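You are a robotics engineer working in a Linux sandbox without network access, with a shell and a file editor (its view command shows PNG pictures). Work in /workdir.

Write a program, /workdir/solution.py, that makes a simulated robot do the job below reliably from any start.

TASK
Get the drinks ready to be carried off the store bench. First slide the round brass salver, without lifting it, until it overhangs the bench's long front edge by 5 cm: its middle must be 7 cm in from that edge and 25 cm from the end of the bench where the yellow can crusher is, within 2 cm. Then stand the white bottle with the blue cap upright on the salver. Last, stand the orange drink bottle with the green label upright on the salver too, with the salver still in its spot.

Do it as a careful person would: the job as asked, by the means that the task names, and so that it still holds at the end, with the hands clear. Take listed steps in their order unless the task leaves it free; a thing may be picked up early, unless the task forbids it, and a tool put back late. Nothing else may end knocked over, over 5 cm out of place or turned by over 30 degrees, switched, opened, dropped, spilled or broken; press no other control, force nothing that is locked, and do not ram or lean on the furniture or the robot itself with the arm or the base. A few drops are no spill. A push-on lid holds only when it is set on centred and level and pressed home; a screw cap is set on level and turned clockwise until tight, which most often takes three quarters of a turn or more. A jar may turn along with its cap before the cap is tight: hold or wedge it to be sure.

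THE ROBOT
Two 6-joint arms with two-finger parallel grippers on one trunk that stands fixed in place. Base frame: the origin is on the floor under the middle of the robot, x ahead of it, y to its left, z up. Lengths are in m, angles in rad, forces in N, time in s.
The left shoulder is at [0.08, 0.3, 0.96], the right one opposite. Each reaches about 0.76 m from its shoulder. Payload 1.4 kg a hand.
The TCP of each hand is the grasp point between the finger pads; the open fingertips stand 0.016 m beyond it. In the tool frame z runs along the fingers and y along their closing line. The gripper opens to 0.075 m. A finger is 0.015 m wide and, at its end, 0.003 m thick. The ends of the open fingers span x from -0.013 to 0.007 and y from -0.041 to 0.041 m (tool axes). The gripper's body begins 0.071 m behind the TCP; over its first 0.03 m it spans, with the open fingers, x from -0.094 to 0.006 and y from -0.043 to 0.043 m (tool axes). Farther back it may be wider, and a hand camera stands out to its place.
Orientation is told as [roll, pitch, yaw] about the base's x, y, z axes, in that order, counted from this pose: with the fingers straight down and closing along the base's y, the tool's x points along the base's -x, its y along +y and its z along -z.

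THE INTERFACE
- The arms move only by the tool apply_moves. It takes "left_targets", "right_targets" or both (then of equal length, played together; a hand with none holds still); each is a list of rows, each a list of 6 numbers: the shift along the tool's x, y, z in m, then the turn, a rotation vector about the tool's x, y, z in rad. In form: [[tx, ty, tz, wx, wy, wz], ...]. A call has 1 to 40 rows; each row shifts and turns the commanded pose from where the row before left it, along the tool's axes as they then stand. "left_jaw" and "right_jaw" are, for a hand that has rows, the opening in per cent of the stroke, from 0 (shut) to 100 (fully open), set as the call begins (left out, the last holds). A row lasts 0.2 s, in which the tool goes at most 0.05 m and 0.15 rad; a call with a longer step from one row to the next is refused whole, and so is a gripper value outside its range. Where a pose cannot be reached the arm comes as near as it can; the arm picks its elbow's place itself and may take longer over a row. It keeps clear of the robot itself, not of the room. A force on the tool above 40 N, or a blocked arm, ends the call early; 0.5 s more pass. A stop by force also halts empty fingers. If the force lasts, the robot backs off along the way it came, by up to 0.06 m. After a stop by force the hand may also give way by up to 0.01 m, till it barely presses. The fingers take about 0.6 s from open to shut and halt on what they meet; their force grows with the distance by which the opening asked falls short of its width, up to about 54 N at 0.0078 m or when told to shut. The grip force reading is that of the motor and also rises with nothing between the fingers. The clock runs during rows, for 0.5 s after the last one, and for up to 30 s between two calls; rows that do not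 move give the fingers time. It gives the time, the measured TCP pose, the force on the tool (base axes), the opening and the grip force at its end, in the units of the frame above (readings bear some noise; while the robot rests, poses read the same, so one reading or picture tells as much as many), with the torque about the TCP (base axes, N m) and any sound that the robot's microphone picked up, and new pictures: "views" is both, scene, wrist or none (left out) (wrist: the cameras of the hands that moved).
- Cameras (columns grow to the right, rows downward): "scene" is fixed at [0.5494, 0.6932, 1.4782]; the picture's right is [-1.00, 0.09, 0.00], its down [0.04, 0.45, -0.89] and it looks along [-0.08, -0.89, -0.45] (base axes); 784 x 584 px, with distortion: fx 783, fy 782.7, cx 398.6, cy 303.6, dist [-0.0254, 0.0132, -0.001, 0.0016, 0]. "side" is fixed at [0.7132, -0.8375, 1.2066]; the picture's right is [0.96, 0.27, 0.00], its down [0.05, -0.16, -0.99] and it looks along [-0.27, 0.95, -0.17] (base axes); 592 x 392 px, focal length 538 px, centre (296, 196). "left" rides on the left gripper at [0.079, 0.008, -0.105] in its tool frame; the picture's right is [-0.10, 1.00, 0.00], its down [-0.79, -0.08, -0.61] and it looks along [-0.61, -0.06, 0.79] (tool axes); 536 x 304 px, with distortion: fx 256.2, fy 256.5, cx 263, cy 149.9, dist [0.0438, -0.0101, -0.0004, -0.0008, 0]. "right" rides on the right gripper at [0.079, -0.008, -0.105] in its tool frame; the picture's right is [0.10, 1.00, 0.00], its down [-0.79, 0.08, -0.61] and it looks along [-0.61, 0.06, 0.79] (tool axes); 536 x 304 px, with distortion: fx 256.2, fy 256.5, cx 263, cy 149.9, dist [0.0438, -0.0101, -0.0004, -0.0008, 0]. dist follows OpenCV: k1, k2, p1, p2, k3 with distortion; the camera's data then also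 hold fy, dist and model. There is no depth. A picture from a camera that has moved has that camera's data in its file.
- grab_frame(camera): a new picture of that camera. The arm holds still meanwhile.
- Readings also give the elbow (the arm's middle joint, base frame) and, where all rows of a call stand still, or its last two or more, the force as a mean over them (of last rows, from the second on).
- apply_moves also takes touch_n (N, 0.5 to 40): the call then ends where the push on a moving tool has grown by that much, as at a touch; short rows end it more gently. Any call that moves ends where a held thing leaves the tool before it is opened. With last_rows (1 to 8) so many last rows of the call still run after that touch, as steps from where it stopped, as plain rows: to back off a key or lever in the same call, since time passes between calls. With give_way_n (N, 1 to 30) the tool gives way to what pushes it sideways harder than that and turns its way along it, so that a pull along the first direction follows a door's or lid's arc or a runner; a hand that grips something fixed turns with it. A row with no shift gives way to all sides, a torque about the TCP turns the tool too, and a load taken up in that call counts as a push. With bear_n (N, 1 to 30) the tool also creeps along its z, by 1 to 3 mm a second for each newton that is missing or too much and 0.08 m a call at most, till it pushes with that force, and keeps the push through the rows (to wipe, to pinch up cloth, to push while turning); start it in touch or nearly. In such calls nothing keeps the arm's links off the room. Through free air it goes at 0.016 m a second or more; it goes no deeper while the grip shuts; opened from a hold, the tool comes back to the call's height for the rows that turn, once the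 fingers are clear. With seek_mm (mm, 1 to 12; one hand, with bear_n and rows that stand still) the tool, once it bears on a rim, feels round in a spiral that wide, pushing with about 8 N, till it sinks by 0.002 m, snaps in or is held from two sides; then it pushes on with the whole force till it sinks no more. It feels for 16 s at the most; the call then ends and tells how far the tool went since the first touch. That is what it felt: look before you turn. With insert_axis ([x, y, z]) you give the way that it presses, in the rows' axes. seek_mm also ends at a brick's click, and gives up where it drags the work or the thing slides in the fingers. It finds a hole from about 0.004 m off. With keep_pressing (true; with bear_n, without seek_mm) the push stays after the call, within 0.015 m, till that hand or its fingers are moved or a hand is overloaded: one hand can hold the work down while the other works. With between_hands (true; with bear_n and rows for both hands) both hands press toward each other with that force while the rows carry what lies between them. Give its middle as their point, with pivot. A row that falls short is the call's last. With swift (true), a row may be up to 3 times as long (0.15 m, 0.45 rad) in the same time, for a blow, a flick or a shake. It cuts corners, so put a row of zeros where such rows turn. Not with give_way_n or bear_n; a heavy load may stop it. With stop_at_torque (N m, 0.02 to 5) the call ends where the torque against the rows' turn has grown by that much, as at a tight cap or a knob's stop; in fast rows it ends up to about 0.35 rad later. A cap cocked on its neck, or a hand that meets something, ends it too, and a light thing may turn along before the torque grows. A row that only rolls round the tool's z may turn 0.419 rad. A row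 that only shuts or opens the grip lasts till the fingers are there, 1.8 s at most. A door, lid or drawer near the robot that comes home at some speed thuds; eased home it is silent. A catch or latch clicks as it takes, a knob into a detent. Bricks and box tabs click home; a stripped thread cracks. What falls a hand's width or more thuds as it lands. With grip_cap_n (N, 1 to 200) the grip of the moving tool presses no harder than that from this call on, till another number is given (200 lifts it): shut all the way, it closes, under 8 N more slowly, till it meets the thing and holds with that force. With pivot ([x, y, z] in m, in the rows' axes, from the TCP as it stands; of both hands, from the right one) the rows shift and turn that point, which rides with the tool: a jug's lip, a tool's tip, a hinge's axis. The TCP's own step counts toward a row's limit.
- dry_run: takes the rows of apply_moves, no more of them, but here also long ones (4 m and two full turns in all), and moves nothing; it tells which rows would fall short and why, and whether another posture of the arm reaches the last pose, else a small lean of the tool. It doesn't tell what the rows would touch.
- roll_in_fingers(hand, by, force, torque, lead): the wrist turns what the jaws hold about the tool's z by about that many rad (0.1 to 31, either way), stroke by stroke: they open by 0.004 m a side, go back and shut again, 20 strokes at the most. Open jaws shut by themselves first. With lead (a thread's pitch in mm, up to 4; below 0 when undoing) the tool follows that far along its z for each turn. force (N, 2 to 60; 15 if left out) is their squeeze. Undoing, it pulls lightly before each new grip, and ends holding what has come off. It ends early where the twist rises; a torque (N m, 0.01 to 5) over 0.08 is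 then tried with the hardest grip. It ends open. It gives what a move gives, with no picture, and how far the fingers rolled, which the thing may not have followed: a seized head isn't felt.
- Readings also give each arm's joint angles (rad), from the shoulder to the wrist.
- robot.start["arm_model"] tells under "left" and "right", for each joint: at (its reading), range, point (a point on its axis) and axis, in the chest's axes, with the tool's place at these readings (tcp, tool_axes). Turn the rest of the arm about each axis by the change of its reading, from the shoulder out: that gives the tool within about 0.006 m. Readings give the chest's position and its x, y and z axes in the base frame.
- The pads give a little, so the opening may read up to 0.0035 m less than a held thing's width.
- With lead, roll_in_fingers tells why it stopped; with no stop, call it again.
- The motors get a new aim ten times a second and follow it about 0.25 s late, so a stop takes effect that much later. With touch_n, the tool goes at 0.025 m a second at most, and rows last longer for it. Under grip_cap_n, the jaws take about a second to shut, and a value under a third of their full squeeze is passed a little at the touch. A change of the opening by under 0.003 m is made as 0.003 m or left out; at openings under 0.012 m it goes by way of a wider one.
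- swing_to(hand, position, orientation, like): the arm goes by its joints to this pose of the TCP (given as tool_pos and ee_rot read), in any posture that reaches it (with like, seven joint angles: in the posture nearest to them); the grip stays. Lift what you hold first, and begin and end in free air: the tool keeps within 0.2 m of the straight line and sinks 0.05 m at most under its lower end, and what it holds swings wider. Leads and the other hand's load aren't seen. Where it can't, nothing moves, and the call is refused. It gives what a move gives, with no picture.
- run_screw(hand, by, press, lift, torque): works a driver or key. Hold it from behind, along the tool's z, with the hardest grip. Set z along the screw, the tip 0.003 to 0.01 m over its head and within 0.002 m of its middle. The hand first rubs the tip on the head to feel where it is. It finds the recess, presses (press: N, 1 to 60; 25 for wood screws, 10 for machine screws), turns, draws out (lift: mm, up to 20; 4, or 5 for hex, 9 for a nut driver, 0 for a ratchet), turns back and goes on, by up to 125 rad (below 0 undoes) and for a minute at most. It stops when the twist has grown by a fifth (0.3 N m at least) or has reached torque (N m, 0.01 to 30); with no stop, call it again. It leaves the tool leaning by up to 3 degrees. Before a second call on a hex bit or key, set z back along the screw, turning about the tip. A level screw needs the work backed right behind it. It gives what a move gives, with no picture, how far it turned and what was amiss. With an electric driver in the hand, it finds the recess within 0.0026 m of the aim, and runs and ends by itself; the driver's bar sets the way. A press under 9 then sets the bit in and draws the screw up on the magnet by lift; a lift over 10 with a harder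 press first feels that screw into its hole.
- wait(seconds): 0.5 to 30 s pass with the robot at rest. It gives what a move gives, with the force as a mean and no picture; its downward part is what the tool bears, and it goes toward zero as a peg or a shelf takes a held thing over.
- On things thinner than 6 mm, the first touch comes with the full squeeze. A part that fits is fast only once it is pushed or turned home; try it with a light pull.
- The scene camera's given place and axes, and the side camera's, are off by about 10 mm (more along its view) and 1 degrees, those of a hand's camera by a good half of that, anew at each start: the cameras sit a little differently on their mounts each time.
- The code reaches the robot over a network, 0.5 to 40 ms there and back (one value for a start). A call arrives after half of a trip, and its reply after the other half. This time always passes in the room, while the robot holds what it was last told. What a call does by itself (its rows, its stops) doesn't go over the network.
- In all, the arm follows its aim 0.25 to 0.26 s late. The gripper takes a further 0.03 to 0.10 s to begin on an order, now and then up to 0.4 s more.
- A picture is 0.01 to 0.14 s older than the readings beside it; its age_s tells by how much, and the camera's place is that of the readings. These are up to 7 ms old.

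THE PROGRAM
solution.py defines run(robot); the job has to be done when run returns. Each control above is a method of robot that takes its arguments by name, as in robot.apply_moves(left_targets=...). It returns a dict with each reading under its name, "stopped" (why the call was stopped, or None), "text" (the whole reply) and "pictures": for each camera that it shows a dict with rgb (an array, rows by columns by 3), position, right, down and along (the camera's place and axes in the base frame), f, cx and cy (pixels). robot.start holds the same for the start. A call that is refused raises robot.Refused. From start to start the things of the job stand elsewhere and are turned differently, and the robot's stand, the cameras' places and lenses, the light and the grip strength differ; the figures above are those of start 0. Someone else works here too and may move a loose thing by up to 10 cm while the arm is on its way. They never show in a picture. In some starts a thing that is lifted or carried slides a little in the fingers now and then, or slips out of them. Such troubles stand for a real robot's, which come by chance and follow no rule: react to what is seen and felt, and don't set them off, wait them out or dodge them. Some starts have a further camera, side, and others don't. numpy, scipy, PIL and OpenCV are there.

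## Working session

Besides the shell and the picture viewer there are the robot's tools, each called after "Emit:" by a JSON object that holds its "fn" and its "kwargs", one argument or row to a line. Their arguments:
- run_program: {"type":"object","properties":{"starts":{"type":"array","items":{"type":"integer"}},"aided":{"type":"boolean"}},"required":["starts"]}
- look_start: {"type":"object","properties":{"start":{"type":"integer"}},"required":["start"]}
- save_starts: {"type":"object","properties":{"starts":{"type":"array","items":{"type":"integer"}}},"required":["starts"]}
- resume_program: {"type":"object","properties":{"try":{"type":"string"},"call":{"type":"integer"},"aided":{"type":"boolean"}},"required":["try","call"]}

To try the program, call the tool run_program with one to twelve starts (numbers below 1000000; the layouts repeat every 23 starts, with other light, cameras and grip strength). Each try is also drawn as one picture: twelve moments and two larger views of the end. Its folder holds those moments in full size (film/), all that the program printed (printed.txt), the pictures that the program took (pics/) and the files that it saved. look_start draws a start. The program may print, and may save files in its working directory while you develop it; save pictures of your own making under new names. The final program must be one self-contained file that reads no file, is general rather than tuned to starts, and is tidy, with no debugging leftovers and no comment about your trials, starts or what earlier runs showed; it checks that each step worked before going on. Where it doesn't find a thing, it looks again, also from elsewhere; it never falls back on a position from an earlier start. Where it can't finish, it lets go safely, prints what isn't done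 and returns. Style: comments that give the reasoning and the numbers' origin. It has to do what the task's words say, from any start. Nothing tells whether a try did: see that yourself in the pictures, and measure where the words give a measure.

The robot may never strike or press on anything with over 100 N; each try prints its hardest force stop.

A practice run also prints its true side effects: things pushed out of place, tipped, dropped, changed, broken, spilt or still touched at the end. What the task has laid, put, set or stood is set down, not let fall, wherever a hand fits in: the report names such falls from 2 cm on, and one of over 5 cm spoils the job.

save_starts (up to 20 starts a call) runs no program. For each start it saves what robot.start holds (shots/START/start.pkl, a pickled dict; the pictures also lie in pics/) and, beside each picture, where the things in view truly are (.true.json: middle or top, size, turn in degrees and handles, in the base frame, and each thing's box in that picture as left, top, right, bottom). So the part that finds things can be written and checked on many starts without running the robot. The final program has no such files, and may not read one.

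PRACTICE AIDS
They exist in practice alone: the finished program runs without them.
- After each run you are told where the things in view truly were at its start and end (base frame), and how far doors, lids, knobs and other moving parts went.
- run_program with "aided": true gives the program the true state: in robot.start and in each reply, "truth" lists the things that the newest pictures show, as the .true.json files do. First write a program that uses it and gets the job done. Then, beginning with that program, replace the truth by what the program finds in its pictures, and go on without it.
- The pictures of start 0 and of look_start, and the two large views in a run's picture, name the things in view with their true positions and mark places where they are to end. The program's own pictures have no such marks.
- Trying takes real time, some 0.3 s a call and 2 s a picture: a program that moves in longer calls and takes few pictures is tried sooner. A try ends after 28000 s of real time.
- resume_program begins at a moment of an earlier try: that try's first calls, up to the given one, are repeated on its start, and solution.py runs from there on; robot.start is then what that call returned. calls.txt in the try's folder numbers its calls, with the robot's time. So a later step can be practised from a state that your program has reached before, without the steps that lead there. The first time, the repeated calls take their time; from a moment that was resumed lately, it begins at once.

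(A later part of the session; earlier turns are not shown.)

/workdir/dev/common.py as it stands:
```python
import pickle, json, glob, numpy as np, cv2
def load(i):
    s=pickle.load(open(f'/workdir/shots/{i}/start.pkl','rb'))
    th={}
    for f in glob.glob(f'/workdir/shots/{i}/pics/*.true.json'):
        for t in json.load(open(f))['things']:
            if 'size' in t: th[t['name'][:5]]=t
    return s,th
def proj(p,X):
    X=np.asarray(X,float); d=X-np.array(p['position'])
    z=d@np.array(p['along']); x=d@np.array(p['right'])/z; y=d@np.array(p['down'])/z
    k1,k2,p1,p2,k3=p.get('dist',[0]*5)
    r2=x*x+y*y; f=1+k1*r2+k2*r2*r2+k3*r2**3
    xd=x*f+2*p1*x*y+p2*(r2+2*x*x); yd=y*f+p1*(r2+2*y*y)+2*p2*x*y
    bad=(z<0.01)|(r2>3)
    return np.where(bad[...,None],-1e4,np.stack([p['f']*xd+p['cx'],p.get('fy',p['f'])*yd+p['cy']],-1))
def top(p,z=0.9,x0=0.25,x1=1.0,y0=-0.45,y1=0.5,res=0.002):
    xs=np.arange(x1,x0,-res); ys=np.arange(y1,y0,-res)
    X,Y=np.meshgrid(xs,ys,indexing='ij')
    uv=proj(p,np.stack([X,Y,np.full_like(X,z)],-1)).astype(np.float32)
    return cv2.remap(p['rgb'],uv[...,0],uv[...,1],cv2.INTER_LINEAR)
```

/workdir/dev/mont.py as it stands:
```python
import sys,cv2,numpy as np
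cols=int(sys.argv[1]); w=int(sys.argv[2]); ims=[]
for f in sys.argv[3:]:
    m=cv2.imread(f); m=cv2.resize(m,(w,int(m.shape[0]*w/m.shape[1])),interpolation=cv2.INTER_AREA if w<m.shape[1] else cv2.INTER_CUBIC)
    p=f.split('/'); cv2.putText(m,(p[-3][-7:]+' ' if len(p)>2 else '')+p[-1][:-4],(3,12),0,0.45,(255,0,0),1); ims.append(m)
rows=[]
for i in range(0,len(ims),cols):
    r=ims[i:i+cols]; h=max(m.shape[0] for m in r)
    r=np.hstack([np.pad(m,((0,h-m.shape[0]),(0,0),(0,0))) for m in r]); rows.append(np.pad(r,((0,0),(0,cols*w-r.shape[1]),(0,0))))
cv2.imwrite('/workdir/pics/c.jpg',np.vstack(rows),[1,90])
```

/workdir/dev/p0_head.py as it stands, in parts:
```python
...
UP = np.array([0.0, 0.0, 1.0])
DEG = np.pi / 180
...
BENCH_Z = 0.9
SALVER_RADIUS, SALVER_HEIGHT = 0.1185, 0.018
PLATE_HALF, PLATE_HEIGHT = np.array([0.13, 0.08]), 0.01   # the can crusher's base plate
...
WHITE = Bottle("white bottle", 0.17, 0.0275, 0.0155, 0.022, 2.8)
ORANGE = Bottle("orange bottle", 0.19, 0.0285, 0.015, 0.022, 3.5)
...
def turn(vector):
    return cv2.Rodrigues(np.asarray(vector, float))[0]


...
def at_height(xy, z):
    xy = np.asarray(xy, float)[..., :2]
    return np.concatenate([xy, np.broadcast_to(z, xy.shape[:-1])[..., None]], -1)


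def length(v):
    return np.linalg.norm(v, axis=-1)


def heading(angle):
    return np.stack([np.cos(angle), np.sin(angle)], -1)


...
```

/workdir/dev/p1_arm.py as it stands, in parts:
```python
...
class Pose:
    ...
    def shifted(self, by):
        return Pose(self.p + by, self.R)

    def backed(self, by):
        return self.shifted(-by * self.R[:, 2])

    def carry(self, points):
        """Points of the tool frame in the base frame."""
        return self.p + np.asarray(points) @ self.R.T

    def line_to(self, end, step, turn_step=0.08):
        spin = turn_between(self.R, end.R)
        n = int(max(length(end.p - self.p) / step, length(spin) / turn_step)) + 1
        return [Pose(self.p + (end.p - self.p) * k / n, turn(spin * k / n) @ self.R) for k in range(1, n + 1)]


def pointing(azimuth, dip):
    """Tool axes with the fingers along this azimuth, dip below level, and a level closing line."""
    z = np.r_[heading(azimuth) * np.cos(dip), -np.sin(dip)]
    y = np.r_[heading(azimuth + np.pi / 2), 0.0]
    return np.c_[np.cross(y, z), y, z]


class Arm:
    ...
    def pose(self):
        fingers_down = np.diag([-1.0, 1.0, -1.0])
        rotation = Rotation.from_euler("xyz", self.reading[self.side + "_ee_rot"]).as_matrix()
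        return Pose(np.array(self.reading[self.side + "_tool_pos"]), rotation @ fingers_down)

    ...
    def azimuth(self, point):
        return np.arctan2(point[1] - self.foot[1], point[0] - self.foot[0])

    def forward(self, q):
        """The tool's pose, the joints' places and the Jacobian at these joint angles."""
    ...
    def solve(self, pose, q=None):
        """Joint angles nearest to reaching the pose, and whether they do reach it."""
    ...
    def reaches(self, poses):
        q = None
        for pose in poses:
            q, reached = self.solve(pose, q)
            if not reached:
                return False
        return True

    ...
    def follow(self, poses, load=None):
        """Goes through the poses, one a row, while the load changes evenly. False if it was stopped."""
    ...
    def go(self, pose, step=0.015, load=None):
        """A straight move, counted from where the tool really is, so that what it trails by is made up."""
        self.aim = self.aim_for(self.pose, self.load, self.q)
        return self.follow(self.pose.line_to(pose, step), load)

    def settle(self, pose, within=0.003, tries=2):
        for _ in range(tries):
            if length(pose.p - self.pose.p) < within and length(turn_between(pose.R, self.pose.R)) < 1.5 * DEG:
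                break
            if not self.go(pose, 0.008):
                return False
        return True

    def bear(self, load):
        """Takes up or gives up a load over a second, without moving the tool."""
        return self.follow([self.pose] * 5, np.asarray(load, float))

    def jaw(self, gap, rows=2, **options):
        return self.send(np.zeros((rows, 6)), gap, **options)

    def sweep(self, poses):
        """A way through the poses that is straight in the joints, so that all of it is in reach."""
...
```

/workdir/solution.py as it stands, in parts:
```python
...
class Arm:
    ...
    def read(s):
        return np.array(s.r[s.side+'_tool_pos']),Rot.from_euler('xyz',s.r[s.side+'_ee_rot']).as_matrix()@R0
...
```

```bash
cd /workdir/dev; cat > p2_layout.py <<'E'
# ---------------------------------------------------------------------------------- what is where

@dataclass
class Place:
    foot: np.ndarray   # the middle of a bottle's bottom
    axis: np.ndarray   # from there toward its cap

    @property
    def upright(self):
        return self.axis[2] > 0.9

    def at(self, height):
        return self.foot + np.multiply.outer(height, self.axis)


def bottle_balls(bottle, place):
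    """Balls (centre, radius) that cover a bottle: the body up to the shoulder, then neck and cap."""
    heights = np.r_[np.linspace(0.02, bottle.height - 0.06, 6), bottle.height - 0.03, bottle.height - 0.01]
    radii = [bottle.radius + 0.002] * 6 + [bottle.cap_radius + 0.003] * 2
    return np.c_[place.at(heights), radii]


class Layout:
    """The bench and the things on it, as last seen."""

    def __init__(self):
        self.corner = None    # where the front edge meets the end with the can crusher
        self.yaw = 0.0        # the heading from the front edge straight into the bench
        self.plate = None
        self.salver = None
        self.places = {}

    @property
    def inward(self):
        """Unit vectors away from the front edge and away from the end."""
        return heading(np.array([self.yaw, self.yaw - np.pi / 2]))

    @property
    def spot(self):
        """The task's place for the salver's middle."""
        return self.corner + np.array([0.07, 0.25]) @ self.inward

    def inset(self, xy):
        """How far inside the bench's top these points are."""
        return np.min((xy - self.corner) @ self.inward.T, -1)

    def floor(self, xy, radius=0.0):
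        """The height of what a disc of this radius would stand on."""
        on_plate = np.all(np.abs((xy - self.plate) @ self.inward.T) < PLATE_HALF + np.expand_dims(radius, -1), -1)
        on_salver = length(xy - self.salver) < SALVER_RADIUS + radius
        return BENCH_Z + np.maximum(on_plate * PLATE_HEIGHT, on_salver * SALVER_HEIGHT)

    def obstacles(self, without=None):
        # The crusher's post and upright lever stand on the rear third of its plate.
        post = self.plate + 0.07 * self.inward[0]
        balls = [[[*post, BENCH_Z + z, 0.06] for z in np.arange(0.03, 0.6, 0.04)]]
        return np.concatenate(balls + [bottle_balls(b, place) for b, place in self.places.items() if b != without])

    def room(self, balls, without=None):
        """The least air between these balls and what stands on the bench."""
        others = self.obstacles(without)
        return np.min(length(balls[:, None, :3] - others[:, :3]) - balls[:, 3:] - others[:, 3])

    def headroom(self, balls):
        """The least air between these balls and the bench, the salver or the plate."""
        above = balls[:, 2] - self.floor(balls[:, :2], balls[:, 3])
        beside = np.minimum(-self.inset(balls[:, :2]), length(balls[:, :2] - self.salver) - SALVER_RADIUS)
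        return np.min(np.maximum(above, beside) - balls[:, 3])


def swept(balls, poses):
    """Balls given in the tool frame, at each of the poses."""
    return np.concatenate([np.c_[pose.carry(balls[:, :3]), balls[:, 3]] for pose in poses])


E
cat > stub_job.py <<'E'
import pickle
LOG=[]
def tr(r,n):
    t=[t for t in r['truth'] if t['name'].startswith(n)]
    return t[0] if t else None
class Rec:
    def __init__(s,robot): s.r=robot; s.start=robot.start; s.Refused=robot.Refused; s.tag=''; s.last=None
    def log(s,r):
        if r['pictures']:
            LOG.append((s.tag,{k:v for k,v in r.items() if k!='text'}))
            if r.get('truth'):
                t=[(tr(r,n)['centre'],tr(r,n)['tilt']) for n in ('brass','ayran','guava') if tr(r,n)]
                if t!=s.last: print('   T',s.tag,r.get('time'),t)
                s.last=t
        if r.get('stopped'): print('   STOP',s.tag,r['time'],r['stopped'][:110])
        snd=[l for l in r['text'].split('\n') if 'sound' in l or 'heard' in l]
        if snd: print('   ',snd)
        return r
    def apply_moves(s,**k): return s.log(s.r.apply_moves(**k))
    def grab_frame(s,**k): return s.log(s.r.grab_frame(**k))
def watch(arm,az,r=0.175,z=1.13):
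    return Pose(at_height(arm.foot+r*heading(az),z),pointing(az,58*DEG))
def run(robot):
    robot=Rec(robot)
    try: job(robot)
    finally: pickle.dump(LOG,open('log.pkl','wb'))
def job(robot):
    np.set_printoptions(precision=3,suppress=True)
    L,R=Arm(robot,'left'),Arm(robot,'right')
    W={L:watch(L,-25*DEG),R:watch(R,35*DEG)}
    def look(tag,*cams):
        robot.tag=tag
        for c in cams: r=robot.grab_frame(camera=c)
        return r
    for a in (L,R):
        back=Pose(np.r_[0.27,a.pose.p[1],0.9],a.pose.R)
        a.follow(a.pose.line_to(back,0.03)+back.line_to(back.shifted([-0.02,0,0.1]),0.03))
        a.follow(a.sweep([W[a]]))
    r=look('survey','left','right','scene',*(['side'] if 'side' in robot.start['pictures'] else []))
    r=look('survey2','right')
    lever=tr(r,'can crusher')['centre']; corner=np.round([lever[0]-0.392,lever[1]+0.3],3); spot=corner+[0.07,-0.25]
    print('corner',corner,'spot',spot)
    tip=np.array([0.004,0,0.016])
    for k in range(3):
        sv=np.array(tr(r,'brass')['centre'][:2])
        print('salver off',(sv-spot)*1000)
        if length(sv-spot)<0.006: break
        def touch(xy,dip,z=0.918):
            M=pointing(R.azimuth(xy),dip*DEG); return Pose(at_height(xy,z)-M@tip,M)
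        dip=next(d for d in range(80,30,-5) if R.reaches([touch(p,d+5,z) for p in (sv,spot) for z in (0.9,0.97)]))
        R.follow(R.sweep([touch(sv,dip,0.98)])); R.jaw(0,rows=1,grip_cap_n=200)
        r=look('over','left','scene'); sv=np.array(tr(r,'brass')['centre'][:2])
        R.go(touch(sv,dip,0.935)); R.go(touch(sv,dip,0.908),0.005); z0=R.pose.carry(tip); R.bear([0,0,7])
        t0=R.pose.carry(tip); d=spot-sv; u=d/length(d)
        R.bear([*(-3.5*u),7]); t1=R.pose.carry(tip)
        end=touch(t0[:2]+d,dip,t0[2])
        R.go(end,0.008); t2=R.pose.carry(tip); f=R.reading['right_force']
        R.settle(end); t3=R.pose.carry(tip)
        R.bear([0,0,0]); t4=R.pose.carry(tip)
        print('dip',dip,'touch',z0,'press',(t0-z0)*1000,'side',(t1-t0)*1000,'end',(t2-end.carry(tip))*1000,(t3-end.carry(tip))*1000,(t4-end.carry(tip))*1000,f)
        R.go(R.pose.shifted(0.06*UP))
        R.follow(R.sweep([W[R]]))
        r=look('slid','left','right','scene')
    R.jaw(0.075)
    for b,n,dy in ((WHITE,'ayran',-0.045),(ORANGE,'guava',0.045)):
      for attempt in range(4):
        r=look('find','right','scene','left')
        if tr(r,n)['tilt']>20: print('TOPPLED'); return
        def grasp(xy,dip,z):
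            M=pointing(L.azimuth(xy),dip*DEG); return Pose(at_height(xy,z+b.height-0.016)+0.008*M[:,2],M)
        old=None
        for k in range(3):
            xy=np.array(tr(r,n)['centre'][:2]); z=tr(r,n)['foot_top_z'][0]; goal=np.array(tr(r,'brass')['centre'][:2])+[0,dy]
            if old is not None and length(xy-old)<0.005: break
            old=xy
            dip=next(d for d in range(20,-20,-5) if L.reaches([grasp(xy,d,0.93),grasp(goal,d,0.96)]))
            g=grasp(xy,dip,z)
            L.follow(L.sweep([g.backed(0.12).shifted(0.1*UP),g.backed(0.09)] if k==0 else [g.backed(0.09)]))
            r=look('pre '+n,'left','right','scene')
        L.go(g.backed(0.05)); r=look('near '+n,'left')
        if length(np.array(tr(r,n)['centre'][:2])-xy)>0.005: print('MOVED LATE'); L.go(g.backed(0.12)); continue
        L.go(g,0.01); L.settle(g); r=look('at '+n,'left')
        L.jaw(0,rows=1,grip_cap_n=10); L.jaw(0,rows=2,grip_cap_n=200); print('dip',dip,'gap',L.gap,(L.pose.p-g.p)*1000)
        g=L.pose
        def held(p,zz):
            M=turn(UP*(L.azimuth(p)-L.azimuth(xy))); return Pose(at_height(p,zz)+M@(g.p-at_height(xy,z)),M@g.R)
        robot.tag='lift'
        ok=L.bear(-b.weight*UP) and L.go(held(xy,0.935),0.006) and L.settle(held(xy,0.935),0.005)
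        r=look('lifted '+n,'left','scene'); print('lift err',(L.pose.p-held(xy,0.935).p)*1000)
        if ok:
            via=np.array([min(xy[0],goal[0]+0.02),xy[1]])
            robot.tag='carry'
            ok=L.follow(L.pose.line_to(held(via,0.935),0.015)+held(via,0.935).line_to(held(goal,0.935),0.015)) and L.settle(held(goal,0.935))
            r=look('hover '+n,'left','right','scene'); print('goal',goal,'hover err',(L.pose.p-held(goal,0.935).p)*1000)
        if ok:
            robot.tag='down'
            ok=L.go(held(goal,0.914),0.004); e1=L.pose.p-held(goal,0.918).p; look('down','scene')
            ok=ok and L.bear(0.5*UP); e2=L.pose.p-held(goal,0.918).p; look('borne','scene')
            print('down',e1*1000,e2*1000)
        L.load=np.zeros(3)
        L.jaw(0.075,rows=3); L.go(L.pose.backed(0.08)); look('left '+n,'scene')
        L.follow(L.sweep([L.pose.backed(0.03).shifted(0.1*UP),W[L]]))
        if ok: break
    look('end','left','right','scene')
E
cat p0_head.py p1_arm.py p2_layout.py stub_job.py > ../solution.py; df -h /workdir | tail -1
```

```text
/dev/vda        252G  1.7G   80G   3% /
```

Emit:
{"fn": "run_program", "kwargs": {
  "starts": [0,16,2],
  "aided": true
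}}

```text
start 0: the program crashed; ended at 9 s after 9 calls; force stops 0; side effects: none; picture: runs/005_start0/film.png
truly, at the start (base frame, m): brass salver middle [0.514, -0.256, 0.909], turned 177.0 degrees; ayran bottle middle [0.515, 0.15, 0.985], turned -146.0 degrees; guava drink bottle middle [0.741, 0.045, 0.995], turned 37.0 degrees
truly, at the end (base frame, m): brass salver middle [0.514, -0.256, 0.909], turned 177.0 degrees; store bench top [0.67, -0.85, 0.9], turned 90.0 degrees; ayran bottle middle [0.515, 0.15, 0.985], turned -146.0 degrees; guava drink bottle middle [0.741, 0.045, 0.995], turned 37.0 degrees
   T survey None [([0.514, -0.256, 0.909], 0), ([0.515, 0.15, 0.985], 0), ([0.741, 0.045, 0.995], 0)]
Traceback (most recent call last):
  File "solution.py", line 336, in run
    try: job(robot)
         ~~~^^^^^^^
  File "solution.py", line 352, in job
    lever=tr(r,'can crusher')['centre']; corner=np.round([lever[0]-0.392,lever[1]+0.3],3); spot=corner+[0.07,-0.25]
          ~~~~~~~~~~~~~~~~~~~^^^^^^^^^^
TypeError: 'NoneType' object is not subscriptable

start 16: the program crashed; ended at 8 s after 9 calls; force stops 0; side effects: none; picture: runs/005_start16/film.png
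truly, at the start (base frame, m): brass salver middle [0.5, -0.083, 0.909], turned 90.0 degrees; ayran bottle middle [0.493, 0.25, 0.985], turned 152.0 degrees; guava drink bottle middle [0.61, 0.231, 0.995], turned -133.0 degrees
truly, at the end (base frame, m): brass salver middle [0.5, -0.083, 0.909], turned 90.0 degrees; store bench top [0.67, -0.75, 0.9], turned 90.0 degrees; ayran bottle middle [0.493, 0.25, 0.985], turned 152.0 degrees; guava drink bottle middle [0.61, 0.231, 0.995], turned -133.0 degrees
   T survey None [([0.5, -0.083, 0.909], 0), ([0.493, 0.25, 0.985], 0), ([0.61, 0.231, 0.995], 0)]
Traceback (most recent call last):
  File "solution.py", line 336, in run
    try: job(robot)
         ~~~^^^^^^^
  File "solution.py", line 352, in job
    lever=tr(r,'can crusher')['centre']; corner=np.round([lever[0]-0.392,lever[1]+0.3],3); spot=corner+[0.07,-0.25]
          ~~~~~~~~~~~~~~~~~~~^^^^^^^^^^
TypeError: 'NoneType' object is not subscriptable

start 2: the program crashed; ended at 8 s after 9 calls; force stops 0; side effects: none; picture: runs/005_start2/film.png
truly, at the start (base frame, m): brass salver middle [0.503, 0.053, 0.909], turned 174.0 degrees; ayran bottle middle [0.471, 0.28, 0.985], turned 125.0 degrees; guava drink bottle middle [0.775, 0.263, 0.995], turned 73.0 degrees; two-unit coin middle [0.52, -0.67, 0.901], turned 90.0 degrees; store bench door 2 middle [0.433, -0.44, 0.483], turned to 0.0 degrees (shut 0.0, open 88.0)
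truly, at the end (base frame, m): brass salver middle [0.503, 0.053, 0.909], turned 174.0 degrees; store bench top [0.67, -0.7, 0.9], turned 90.0 degrees; ayran bottle middle [0.471, 0.28, 0.985], turned 125.0 degrees; guava drink bottle middle [0.775, 0.263, 0.995], turned 73.0 degrees
truly, parts that move: store bench door 2 turns from 0 (shut) to 88 (open) degrees: 0 at the start, 0 to 0 on the way, 0 at the end
   T survey None [([0.503, 0.053, 0.909], 0), ([0.471, 0.28, 0.985], 0), ([0.775, 0.263, 0.995], 0)]
Traceback (most recent call last):
  File "solution.py", line 336, in run
    try: job(robot)
         ~~~^^^^^^^
  File "solution.py", line 352, in job
    lever=tr(r,'can crusher')['centre']; corner=np.round([lever[0]-0.392,lever[1]+0.3],3); spot=corner+[0.07,-0.25]
          ~~~~~~~~~~~~~~~~~~~^^^^^^^^^^
TypeError: 'NoneType' object is not subscriptable
```

```bash
cd /workdir/dev; python3 - <<'E'
import pickle
for tag,r in pickle.load(open('../runs/005_start0/log.pkl','rb')):
    print(tag,list(r['pictures']),list(r.keys()),[t if 'bench' in t['name'] else t['name'] for t in r['truth']])
s=open('stub_job.py').read()
s=s.replace("""    t=[t for t in r['truth'] if t['name'].startswith(n)]
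    return t[0] if t else None""","""    for t in r['truth']: SEEN[t['name']]=t
    t=[t for k,t in SEEN.items() if k.startswith(n) and 'door' not in k]
    return t[0] if t else None
SEEN={}""")
s=s.replace("""    r=look('survey2','right')
    lever=tr(r,'can crusher')['centre']; corner=np.round([lever[0]-0.392,lever[1]+0.3],3); spot""","""    corner=np.array(tr(r,'store bench')['top'][:2])+[-0.28,1.05] if tr(r,'store bench') else np.array(tr(r,'can crusher')['centre'][:2])+[-0.392,0.3]; spot""")
open('stub_job.py','w').write(s)
E
cat p0_head.py p1_arm.py p2_layout.py stub_job.py > ../solution.py; cd ..; python3 dev/mont.py 3 536 runs/005_start{0,16,2}/pics/00[1-9]_left.png  $(for s in 0 16 2; do ls runs/005_start$s/pics/00[1-9]_right.png | head -1; done)
```

```text
survey ['left'] ['stopped', 'taken', 'truth', 'pictures'] ['brass salver', {'name': 'store bench', 'top': [0.67, -0.85, 0.9], 'size': [2.04, 0.5], 'yaw': 90.0}, 'ayran bottle', 'guava drink bottle']
survey ['right'] ['stopped', 'taken', 'truth', 'pictures'] ['brass salver', {'name': 'store bench', 'top': [0.67, -0.85, 0.9], 'size': [2.04, 0.5], 'yaw': 90.0}, 'ayran bottle', 'guava drink bottle']
survey ['scene'] ['stopped', 'taken', 'truth', 'pictures'] ['brass salver', {'name': 'store bench', 'top': [0.67, -0.85, 0.9], 'size': [2.04, 0.5], 'yaw': 90.0}, 'ayran bottle', 'guava drink bottle']
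survey ['side'] ['stopped', 'taken', 'truth', 'pictures'] ['brass salver', {'name': 'store bench', 'top': [0.67, -0.85, 0.9], 'size': [2.04, 0.5], 'yaw': 90.0}, 'ayran bottle', 'guava drink bottle']
survey2 ['right'] ['stopped', 'taken', 'truth', 'pictures'] ['brass salver', {'name': 'store bench', 'top': [0.67, -0.85, 0.9], 'size': [2.04, 0.5], 'yaw': 90.0}, 'ayran bottle', 'guava drink bottle']
```

View /workdir/pics/c.jpg

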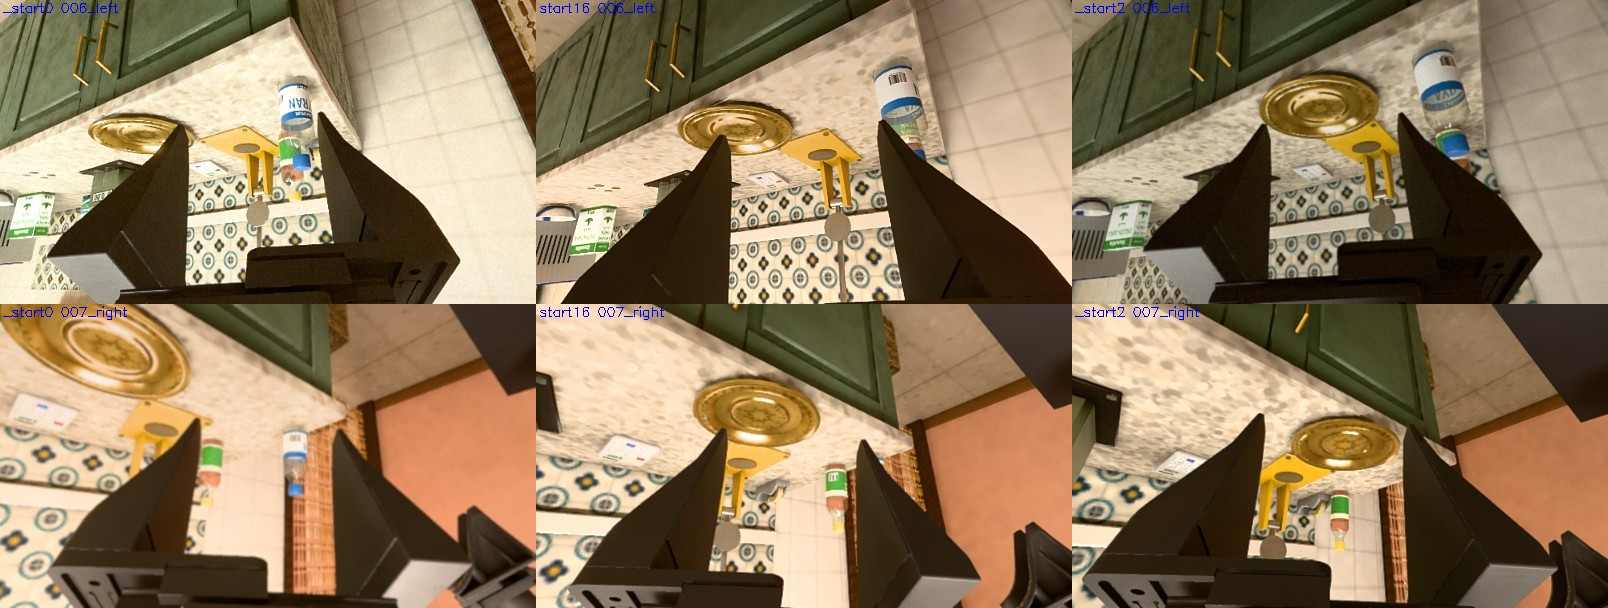

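Emit:
{"fn": "run_program", "kwargs": {
  "starts": [0,16],
  "aided": true
}}

```text
start 0: the program ran to its end; ended at 144 s after 127 calls; force stops 0; side effects: none; picture: runs/006_start0/film.png
truly, at the start (base frame, m): brass salver middle [0.514, -0.256, 0.909], turned 177.0 degrees; ayran bottle middle [0.515, 0.15, 0.985], turned -146.0 degrees; guava drink bottle middle [0.741, 0.045, 0.995], turned 37.0 degrees
truly, at the end (base frame, m): brass salver middle [0.455, -0.052, 0.909], turned -176.0 degrees; store bench top [0.67, -0.85, 0.9], turned 90.0 degrees; ayran bottle middle [0.457, -0.104, 1.003], turned -166.0 degrees; guava drink bottle middle [0.457, -0.008, 1.013], turned 20.0 degrees
truly, parts that move: can crusher lever turns from 0 (shut) to 88 (open) degrees: -0 at the start, -0 to -0 on the way, -0 at the end
   T survey None [([0.514, -0.256, 0.909], 0), ([0.515, 0.15, 0.985], 0), ([0.741, 0.045, 0.995], 0)]
corner [0.39 0.2 ] spot [ 0.46 -0.05]
salver off [  54. -206.]
dip 70 touch [ 0.516 -0.256  0.916] press [-0.314 -1.011 -0.812] side [-0.372  2.723 -0.104] end [ 6.007 -0.215  1.038] [ 5.649 -0.146  1.13 ] [ 6.376 -1.791  1.931] [-4.9, -5.4, 5.1]
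   T slid None [([0.467, -0.054, 0.909], 0), ([0.515, 0.15, 0.985], 0), ([0.741, 0.045, 0.995], 0)]
salver off [ 7. -4.]
dip 70 touch [ 0.468 -0.052  0.917] press [ 0.351 -1.134 -0.222] side [-1.793  2.301 -0.216] end [ 4.972 -1.498 -0.188] [ 3.394 -0.9   -0.481] [3.941 0.054 1.121] [5.4, -0.1, 10.1]
salver off [ 7. -4.]
dip 70 touch [ 0.468 -0.053  0.918] press [-0.056 -0.834 -0.508] side [-1.773  2.656 -0.004] end [ 4.706 -1.104 -0.009] [-6.703  2.182 -0.054] [-10.923   0.537   2.326] [0.5, -3.1, 4.6]
   T slid None [([0.457, -0.05, 0.909], 0), ([0.515, 0.15, 0.985], 0), ([0.741, 0.045, 0.995], 0)]
dip 20 gap 0.0256 [1.661 0.354 1.336]
   T lifted ayran None [([0.457, -0.05, 0.909], 0), ([0.515, 0.15, 1.019], 0), ([0.741, 0.045, 0.995], 0)]
lift err [ 0.4  0.5 -0.3]
   T hover ayran None [([0.457, -0.05, 0.909], 0), ([0.456, -0.097, 1.016], 1), ([0.741, 0.045, 0.995], 0)]
goal [ 0.457 -0.095] hover err [ 1.128  0.23  -0.4  ]
   T down None [([0.457, -0.05, 0.909], 0), ([0.457, -0.102, 1.003], 1), ([0.741, 0.045, 0.995], 0)]
down [ 0.828 -3.57   3.9  ] [ 0.728 -3.57   2.9  ]
   T left ayran None [([0.457, -0.05, 0.909], 0), ([0.458, -0.103, 1.003], 0), ([0.741, 0.045, 0.995], 0)]
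dip 0 gap 0.0258 [ 2.708  2.306 -0.3  ]
   T lifted guava None [([0.457, -0.05, 0.909], 0), ([0.458, -0.103, 1.003], 0), ([0.74, 0.044, 1.012], 2)]
lift err [  0.8   0.1 -13. ]
   T hover guava None [([0.455, -0.052, 0.909], 0), ([0.457, -0.104, 1.003], 0), ([0.456, -0.006, 1.028], 0)]
goal [ 0.457 -0.005] hover err [1.592 0.762 0.3  ]
   T down None [([0.455, -0.052, 0.909], 0), ([0.457, -0.104, 1.003], 0), ([0.457, -0.008, 1.013], 0)]
down [ 2.092 -1.538  1.5  ] [ 1.592 -1.938  0.2  ]

start 16: the program ran to its end; ended at 165 s after 153 calls; force stops 0; side effects: none; picture: runs/006_start16/film.png
truly, at the start (base frame, m): brass salver middle [0.5, -0.083, 0.909], turned 90.0 degrees; ayran bottle middle [0.493, 0.25, 0.985], turned 152.0 degrees; guava drink bottle middle [0.61, 0.231, 0.995], turned -133.0 degrees
truly, at the end (base frame, m): brass salver middle [0.461, 0.053, 0.909], turned 93.0 degrees; store bench top [0.67, -0.75, 0.9], turned 90.0 degrees; ayran bottle middle [0.467, 0.01, 1.003], turned 130.0 degrees; guava drink bottle middle [0.462, 0.1, 1.013], turned -150.0 degrees
truly, parts that move: can crusher lever turns from 0 (shut) to 88 (open) degrees: -0 at the start, -0 to -0 on the way, -0 at the end
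   T survey None [([0.5, -0.083, 0.909], 0), ([0.493, 0.25, 0.985], 0), ([0.61, 0.231, 0.995], 0)]
corner [0.39 0.3 ] spot [0.46 0.05]
salver off [  40. -133.]
dip 55 touch [ 0.508 -0.078  0.928] press [-0.674  0.348 -1.319] side [-1.583  4.101  0.21 ] end [11.964 -1.592  2.335] [3.477 6.673 2.433] [0.391 3.612 4.035] [-1.5, -7.1, 6.5]
   T slid None [([0.475, 0.049, 0.909], 0), ([0.493, 0.25, 0.985], 0), ([0.61, 0.231, 0.995], 0)]
salver off [15. -1.]
dip 55 touch [0.48  0.055 0.93 ] press [-0.893  0.275 -1.565] side [-1.702  1.755 -0.144] end [11.831  0.949 -0.03 ] [-6.48   1.093 -1.083] [-3.942  0.826  2.362] [4.7, -0.7, 10.0]
   T slid None [([0.461, 0.053, 0.909], 0), ([0.493, 0.25, 0.985], 0), ([0.61, 0.231, 0.995], 0)]
salver off [1. 3.]
dip 20 gap 0.0279 [ 1.232 -0.637  3.236]
   T lifted ayran None [([0.461, 0.053, 0.909], 0), ([0.492, 0.251, 1.019], 1), ([0.61, 0.231, 0.995], 0)]
lift err [ 0.1 -0.1  0.6]
   T hover ayran None [([0.461, 0.053, 0.909], 0), ([0.46, 0.011, 1.017], 1), ([0.61, 0.231, 0.995], 0)]
goal [0.461 0.008] hover err [-1.635 -0.513  0.1  ]
   T down None [([0.461, 0.053, 0.909], 0), ([0.465, 0.008, 1.004], 2), ([0.61, 0.231, 0.995], 0)]
down [ 2.765 -2.913  3.5  ] [ 3.365 -2.513  2.3  ]
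   T left ayran None [([0.461, 0.053, 0.909], 0), ([0.467, 0.01, 1.003], 0), ([0.61, 0.231, 0.995], 0)]
dip 20 gap 0.0253 [1.741 0.436 3.836]
   STOP lift 102.6 stopped in row 1 (left hand): the held thing left the tool; the commanded pose is now the measured one
   T lifted guava None [([0.461, 0.053, 0.909], 0), ([0.467, 0.01, 1.003], 0), ([0.601, 0.234, 0.995], 0)]
lift err [ 9.  -0.9 19.3]
dip 20 gap 0.0251 [3.138 0.011 3.136]
   STOP lift 124.9 stopped in row 6 (left hand): the held thing left the tool; the commanded pose is now the measured one
   T lifted guava None [([0.461, 0.053, 0.909], 0), ([0.467, 0.01, 1.003], 0), ([0.591, 0.235, 0.995], 0)]
lift err [ 8.  -1.5 17.9]
dip 20 gap 0.0251 [3.238 0.214 4.136]
   T lifted guava None [([0.461, 0.053, 0.909], 0), ([0.467, 0.01, 1.003], 0), ([0.59, 0.236, 1.022], 1)]
lift err [ 1.8  0.8 -5.5]
   T hover guava None [([0.461, 0.053, 0.909], 0), ([0.467, 0.01, 1.003], 0), ([0.46, 0.102, 1.029], 1)]
goal [0.461 0.098] hover err [-0.633  0.577  0.9  ]
   T down None [([0.461, 0.053, 0.909], 0), ([0.467, 0.01, 1.003], 0), ([0.462, 0.1, 1.013], 0)]
down [ 1.667 -0.223  2.2  ] [ 1.367 -0.723  0.9  ]
```

```bash
cd /workdir/dev; cat > logv.py <<'E'
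import pickle,sys,cv2,numpy as np,re
def pics(run,pat,cam):
    return [(tag,r) for tag,r in pickle.load(open(f'/workdir/runs/{run}/log.pkl','rb')) if re.match(pat,tag) and cam in r['pictures']]
def mont(ims,cols,labels=None,name='c',scale=1):
    ims=[cv2.resize(m[...,::-1] if m.ndim==3 else cv2.cvtColor(m,cv2.COLOR_GRAY2BGR),None,fx=scale,fy=scale,interpolation=cv2.INTER_AREA if scale<1 else cv2.INTER_CUBIC).copy() for m in ims]
    for m,l in zip(ims,labels or []): cv2.putText(m,str(l),(3,12),0,0.45,(255,0,255),1)
    h=max(m.shape[0] for m in ims); w=max(m.shape[1] for m in ims)
    ims=[np.pad(m,((0,h-m.shape[0]),(0,w-m.shape[1]),(0,0))) for m in ims]
    while len(ims)%cols: ims.append(ims[0]*0)
    cv2.imwrite(f'/workdir/pics/{name}.jpg',np.vstack([np.hstack(ims[i:i+cols]) for i in range(0,len(ims),cols)]),[1,90])
E
python3 -c "
from logv import *
P=pics('006_start16','(at|lifted) guava','left')
mont([r['pictures']['left']['rgb'][:,130:400] for t,r in P],6,[t for t,r in P])
"; grep -n -E " (9[5-9]|10[0-4])\.[0-9] s" ../runs/006_start16/calls.txt
```

```text
86:86 97.5 s apply_moves
87:87 98.4 s apply_moves
88:88 100.0 s apply_moves
89:89 101.7 s apply_moves
90:90 102.6 s apply_moves
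91:91 102.6 s grab_frame
92:92 102.7 s grab_frame
93:93 104.2 s apply_moves
```

View /workdir/pics/c.jpg

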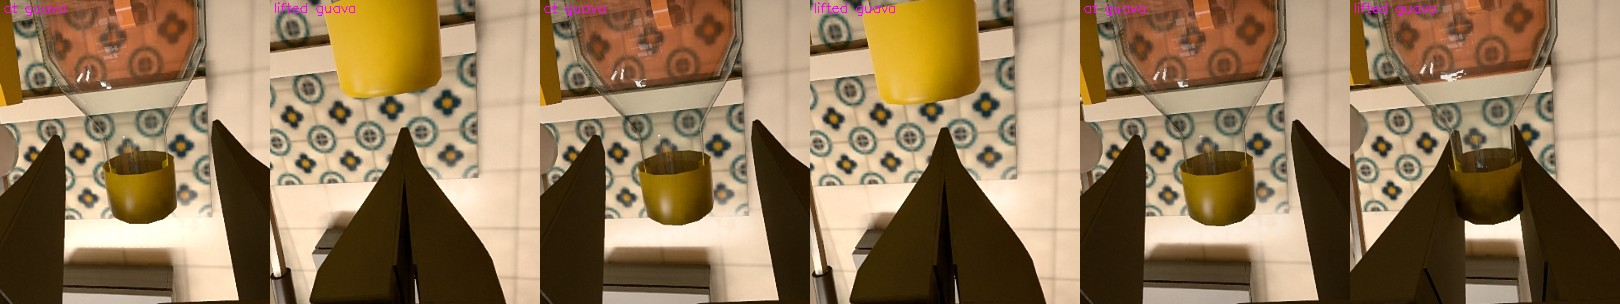

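```bash
cd /workdir/dev; python3 - <<'E'
exec(open('p0_head.py').read()+open('p1_arm.py').read())
from common import load
class Rb: pass
r=Rb(); r.start=load(0)[0]
L=Arm(r,'left');R=Arm(r,'right')
np.set_printoptions(precision=3,suppress=True)
for p in ([0.25,0.43,1.15],[0.27,0.42,1.18],[0.25,0.42,1.13],[0.28,0.42,1.15],[0.28,0.42,1.12],[0.28,0.42,1.10]):
  for az in (-40,-50):
    P=Pose(np.array(p),pointing(az*DEG,48*DEG)); q,ok=L.solve(P); print(p,az,q,ok,P.carry([0.079,0.008,-0.105]))
for p in ([0.2,-0.17,1.18],[0.24,-0.2,1.18],[0.26,-0.22,1.17]):
    P=Pose(np.array(p),pointing(45*DEG,48*DEG)); q,ok=R.solve(P); print(p,q,ok,P.carry([0.079,0.008,-0.105]))
E
```

```text
[0.25, 0.43, 1.15] -40 [-0.949  0.244  0.36   1.536  0.831 -1.652] False [0.156 0.519 1.175]
[0.25, 0.43, 1.15] -50 [-0.94   0.404  0.36   1.536  0.851 -1.863] False [0.173 0.534 1.175]
[0.27, 0.42, 1.18] -40 [-0.852  0.369  0.36   1.536  0.83  -1.517] False [0.176 0.509 1.205]
[0.27, 0.42, 1.18] -50 [-0.848  0.499  0.36   1.536  0.836 -1.737] False [0.193 0.524 1.205]
[0.25, 0.42, 1.13] -40 [-0.92  -0.022  1.125  1.536  0.839 -1.632] False [0.156 0.509 1.155]
[0.25, 0.42, 1.13] -50 [-0.913  0.241  0.36   1.536  0.848 -1.833] False [0.173 0.524 1.155]
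[0.28, 0.42, 1.15] -40 [-0.817  0.098  0.866  1.536  0.839 -1.494] False [0.186 0.509 1.175]
[0.28, 0.42, 1.15] -50 [-0.817  0.371  0.36   1.536  0.835 -1.707] False [0.203 0.524 1.175]
[0.28, 0.42, 1.12] -40 [-0.818 -0.027  1.284  1.536  0.839 -1.496] False [0.186 0.509 1.145]
[0.28, 0.42, 1.12] -50 [-0.816  0.104  1.017  1.536  0.844 -1.726] False [0.203 0.524 1.145]
[0.28, 0.42, 1.1] -40 [-0.818 -0.072  1.443  1.536  0.839 -1.496] False [0.186 0.509 1.125]
[0.28, 0.42, 1.1] -50 [-0.816  0.036  1.28   1.536  0.844 -1.727] False [0.203 0.524 1.125]
[0.2, -0.17, 1.18] [ 0.724 -0.471  1.411  1.469  1.529 -0.046] True [ 0.103 -0.256  1.205]
[0.24, -0.2, 1.18] [ 0.344 -0.404  1.376  1.485  1.281 -0.338] True [ 0.143 -0.286  1.205]
[0.26, -0.22, 1.17] [ 0.167 -0.377  1.41   1.476  1.173 -0.486] True [ 0.163 -0.306  1.195]
```

```bash
cd /workdir/dev; cat > watchopt.py <<'E'
exec(open('p0_head.py').read()+open('p1_arm.py').read())
from common import load
class Rb: pass
r=Rb(); r.start=load(0)[0]
L=Arm(r,'left');R=Arm(r,'right')
np.set_printoptions(precision=2,suppress=True,linewidth=200)
rng=np.random.default_rng(0)
P=[]
for k in range(40):
    e=rng.uniform(.34,.44); n=rng.uniform(.13,.37)
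    for c in ([e+.07,n-.25],[e+.12,n-rng.uniform(.3,.46)]):
        P+=list(at_height(c+0.1185*heading(np.arange(6)+k),0.918))
    P+=[[e,n-t,0.87] for t in (0,.05,.1,.15)]+[[e+t,n,0.87] for t in (0.05,.1,.2,.3)]
    for j in range(3):
        b=[e+rng.uniform(.05,.39),n-rng.uniform(.05,.18)]; P+=[[*b,0.95],[*b,1.07]]
    P+=[[e+.07,n-.3,1.08],[e+.07,n-.2,1.1],[e+.22,n-.22,.91],[e+.22,n-.38,.91]]
P=np.array(P)
mask=np.ones((304,536),np.float32)
cv2.fillPoly(mask,[np.array([[190,118],[190,250],[335,250],[330,118],[400,200],[470,255],[430,304],[90,304],[50,255],[110,200]])],0)
mask=cv2.GaussianBlur(np.pad(mask,60),(0,0),14)
def ev(A,q):
    s=1 if A is L else -1
    pose,pts,_=A.forward(q); c=pose.carry([0.079,0.008*s,-0.105])
    M=pose.R@np.array([[-0.1*s,1,0],[-.79,-.08*s,-.61],[-.61,-.06*s,.79]]).T
    d=(P-c)@M; uv=d[:,:2]/np.maximum(d[:,2:],.01)*256+[263+60,150+60]
    v=mask[np.clip(uv[:,1],0,423).astype(int),np.clip(uv[:,0],0,655).astype(int)].mean()
    return v,pose,c,pts
for A,name,f in ((L,'Lout',lambda v,p,c,pts:v-3*max(0,0.5-c[1])+0.8*c[2]),(L,'Lfree',lambda v,p,c,pts:v+0.8*c[2]),(R,'Rfree',lambda v,p,c,pts:v+0.8*c[2]),(R,'Rcov',lambda v,p,c,pts:v+0.1*c[2]),(R,'Rlow',lambda v,p,c,pts:v+0.8*c[2]-3*max(0,pts[3][2]-1.25)-3*max(0,p.p[0]-0.2)),(R,'Rmid',lambda v,p,c,pts:v+0.8*c[2]-3*max(0,-0.1-pts[3][1])-3*max(0,p.p[0]-0.2))):
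  for rep in range(2):
    best=(-9,None)
    for it in range(5000):
        q=rng.uniform([-1.2,-0.9,0.5,0,0.5,-1.9],[1.2,0.5,2.5,1.48,2.6,1.9]) if it<1500 else best[1]+rng.normal(size=6)*0.1*rng.random()
        q=np.clip(q,[-1.6,-0.9,0.5,-1,0.2,-1.9],[1.6,1,2.8,1.48,2.9,1.9])
        v,p,c,pts=ev(A,q); s=f(v,p,c,pts)-5*max(0,p.p[0]-0.3)-5*max(0,1.03-p.p[2])
        if s>best[0]: best=(s,q,v,p,c,pts)
    print(name,'q',best[1],'vis %.2f'%best[2],'tcp',best[3].p,'cam',best[4],'elbow',best[5][2],'wrist',best[5][3])
E
python3 watchopt.py
```

```text
Lout q [-0.9  -0.35  1.18  1.48  0.84 -1.46] vis 0.82 tcp [0.27 0.44 1.26] cam [0.15 0.5  1.28] elbow [0.02 0.24 1.21] wrist [0.1  0.36 1.42]
Lout q [ 1.1  -0.9   1.1   1.48  2.25 -1.9 ] vis 0.82 tcp [0.17 0.38 1.37] cam [0.11 0.48 1.42] elbow [-0.02  0.47  1.12] wrist [-0.03  0.48  1.38]
Lfree q [ 0.49 -0.7   0.81  1.48  1.42  1.9 ] vis 0.87 tcp [0.07 0.22 1.42] cam [-0.06  0.22  1.44] elbow [-0.07  0.37  1.16] wrist [-0.1   0.39  1.41]
Lfree q [ 0.72 -0.49  1.04  1.48  2.02 -1.9 ] vis 0.91 tcp [0.26 0.28 1.35] cam [0.19 0.35 1.44] elbow [-0.02  0.37  1.19] wrist [0.04 0.32 1.43]
Rfree q [ 0.74 -0.45  1.07  1.48  1.96 -1.89] vis 0.97 tcp [ 0.27 -0.25  1.34] cam [ 0.22 -0.33  1.43] elbow [-0.01 -0.36  1.2 ] wrist [ 0.06 -0.3   1.43]
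Rfree q [ 1.17 -0.41  1.07  1.48  2.28 -1.9 ] vis 0.97 tcp [ 0.26 -0.2   1.35] cam [ 0.21 -0.27  1.45] elbow [ 0.03 -0.38  1.2 ] wrist [ 0.07 -0.28  1.43]
Rcov q [ 0.74 -0.88  1.72  1.48  1.55  0.37] vis 0.99 tcp [ 0.12 -0.21  1.14] cam [ 0.02 -0.29  1.16] elbow [-0.08 -0.42  1.13] wrist [ 0.03 -0.33  1.34]
Rcov q [-0.   -0.9   1.57  1.48  0.74  1.9 ] vis 0.98 tcp [ 0.12 -0.15  1.28] cam [ 0.02 -0.17  1.37] elbow [-0.13 -0.3   1.12] wrist [-0.02 -0.3   1.35]
Rlow q [ 1.24 -0.9   2.19  1.05  2.03  0.73] vis 0.98 tcp [ 0.16 -0.15  1.06] cam [ 0.05 -0.21  1.07] elbow [-0.   -0.48  1.12] wrist [ 0.07 -0.27  1.25]
Rlow q [ 1.22 -0.9   2.19  1.02  1.96  0.81] vis 0.98 tcp [ 0.16 -0.13  1.07] cam [ 0.04 -0.2   1.07] elbow [-0.   -0.48  1.12] wrist [ 0.07 -0.27  1.25]
Rmid q [ 1.22 -0.02  1.17  1.48  1.91  0.96] vis 0.95 tcp [ 0.19 -0.02  1.16] cam [ 0.07 -0.06  1.2 ] elbow [ 0.07 -0.29  1.22] wrist [ 0.13 -0.1   1.38]
Rmid q [1.2  0.12 0.83 1.48 1.79 1.9 ] vis 0.81 tcp [0.2  0.06 1.24] cam [0.09 0.06 1.32] elbow [ 0.08 -0.25  1.22] wrist [ 0.14 -0.1   1.41]
```

```bash
cd /workdir/dev; python3 - <<'E'
s=open('stub_job.py').read()
s=s.replace("W={L:watch(L,-25*DEG),R:watch(R,35*DEG)}","W={L:L.forward(np.array([-0.9,-0.35,1.18,1.48,0.84,-1.46]))[0],R:R.forward(np.array([1.0,-0.43,1.07,1.48,2.15,-1.9]))[0]}; print(L.solve(W[L]),R.solve(W[R]))")
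s=s.replace("""    corner=np.array(tr""","""    L.follow(L.sweep([L.forward(np.array([1.0,-0.55,1.08,1.48,2.25,-1.9]))[0]])); look('alt','left'); L.follow(L.sweep([W[L]])); r=look('again','left','scene')
    corner=np.array(tr""")
s=s.replace("""        R.follow(R.sweep([touch(sv,dip,0.98)]))""","""        R.follow(R.sweep([touch(sv,dip,1.08),touch(sv,dip,0.98)]))""")
s=s.replace("R.go(R.pose.shifted(0.06*UP))","R.go(R.pose.shifted(0.08*UP))")
s=s.replace("for k in range(3):\n        sv","for k in range(2):\n        sv")
s=s.replace("0.935","0.938").replace("; look('down','scene')","").replace("; look('borne','scene')","").replace("; look('left '+n,'scene')","")
s=s.replace("if t!=s.last: print('   T',s.tag,r.get('time'),t)","if t!=s.last: print(' T',s.tag,[x for x in t if x not in (s.last or [])])")
open('stub_job.py','w').write(s)
E
cat p0_head.py p1_arm.py p2_layout.py stub_job.py > ../solution.py
```

```text
(no output)
```

Emit:
{"fn": "run_program", "kwargs": {
  "starts": [17],
  "aided": true
}}

```text
start 17: the program ran to its end; ended at 131 s after 91 calls; force stops 0; side effects: none; picture: runs/007_start17/film.png
truly, at the start (base frame, m): brass salver middle [0.56, -0.148, 0.909], turned -7.0 degrees; ayran bottle middle [0.476, 0.075, 0.985], turned 92.0 degrees; guava drink bottle middle [0.771, 0.112, 0.995], turned 34.0 degrees; store bench door 1 middle [0.483, -0.12, 0.483], turned to 0.0 degrees (shut 0.0, open 88.0)
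truly, at the end (base frame, m): brass salver middle [0.515, -0.101, 0.909], turned -4.0 degrees; store bench top [0.72, -0.9, 0.9], turned 90.0 degrees; ayran bottle middle [0.521, -0.147, 1.003], turned 77.0 degrees; guava drink bottle middle [0.521, -0.053, 1.013], turned 6.0 degrees
truly, parts that move: store bench door 1 turns from 0 (shut) to 88 (open) degrees: 0 at the start, 0 to 0 on the way, 0 at the end; can crusher lever turns from 0 (shut) to 88 (open) degrees: -0 at the start, -0 to -0 on the way, -0 at the end
(array([-0.9 , -0.35,  1.18,  1.48,  0.84, -1.46]), True) (array([ 1.  , -0.43,  1.07,  1.48,  2.15, -1.9 ]), True)
 T survey [([0.56, -0.148, 0.909], 0), ([0.476, 0.075, 0.985], 0), ([0.771, 0.112, 0.995], 0)]
corner [0.44 0.15] spot [ 0.51 -0.1 ]
salver off [ 50. -48.]
dip 60 touch [ 0.561 -0.148  0.92 ] press [-0.93   0.091 -1.41 ] side [-1.258  2.981 -0.209] end [8.101 0.714 0.454] [1.597 2.175 0.276] [ 0.175 -1.099  2.235] [8.2, -0.2, 7.2]
 T slid [([0.515, -0.101, 0.909], 0)]
salver off [ 5. -1.]
dip 20 gap 0.0315 [ 0.888 -5.824  5.336]
 T lifted ayran [([0.476, 0.076, 1.021], 1)]
lift err [-0.3  0.3  0. ]
 T hover ayran [([0.515, -0.14, 1.02], 1)]
goal [ 0.515 -0.146] hover err [-1.015  1.105  2.5  ]
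down [ 4.585 -4.595  6.6  ] [ 3.785 -5.495  5.3  ]
 T find [([0.521, -0.147, 1.003], 0)]
dip -5 gap 0.0405 [-0.705  1.437  0.803]
 T lifted guava [([0.765, 0.108, 1.023], 1)]
lift err [-2.6 -0.3  2.5]
 T hover guava [([0.519, -0.051, 1.029], 1)]
 T hover guava [([0.519, -0.051, 1.028], 1)]
goal [ 0.515 -0.056] hover err [-2.096 -0.688  0.6  ]
down [ 0.404 -1.388  4.4  ] [ 0.204 -1.988  3.   ]
 T end [([0.521, -0.053, 1.013], 0)]
```

```bash
cd /workdir/dev; python3 -c "
from logv import *
n='007_start17'
P=pics(n,'survey|alt|end','left')+pics(n,'survey|hover guava|end','right')
mont([list(r['pictures'].values())[0]['rgb'] for t,r in P],3,[t for t,r in P])
"
```

```text
(no output)
```

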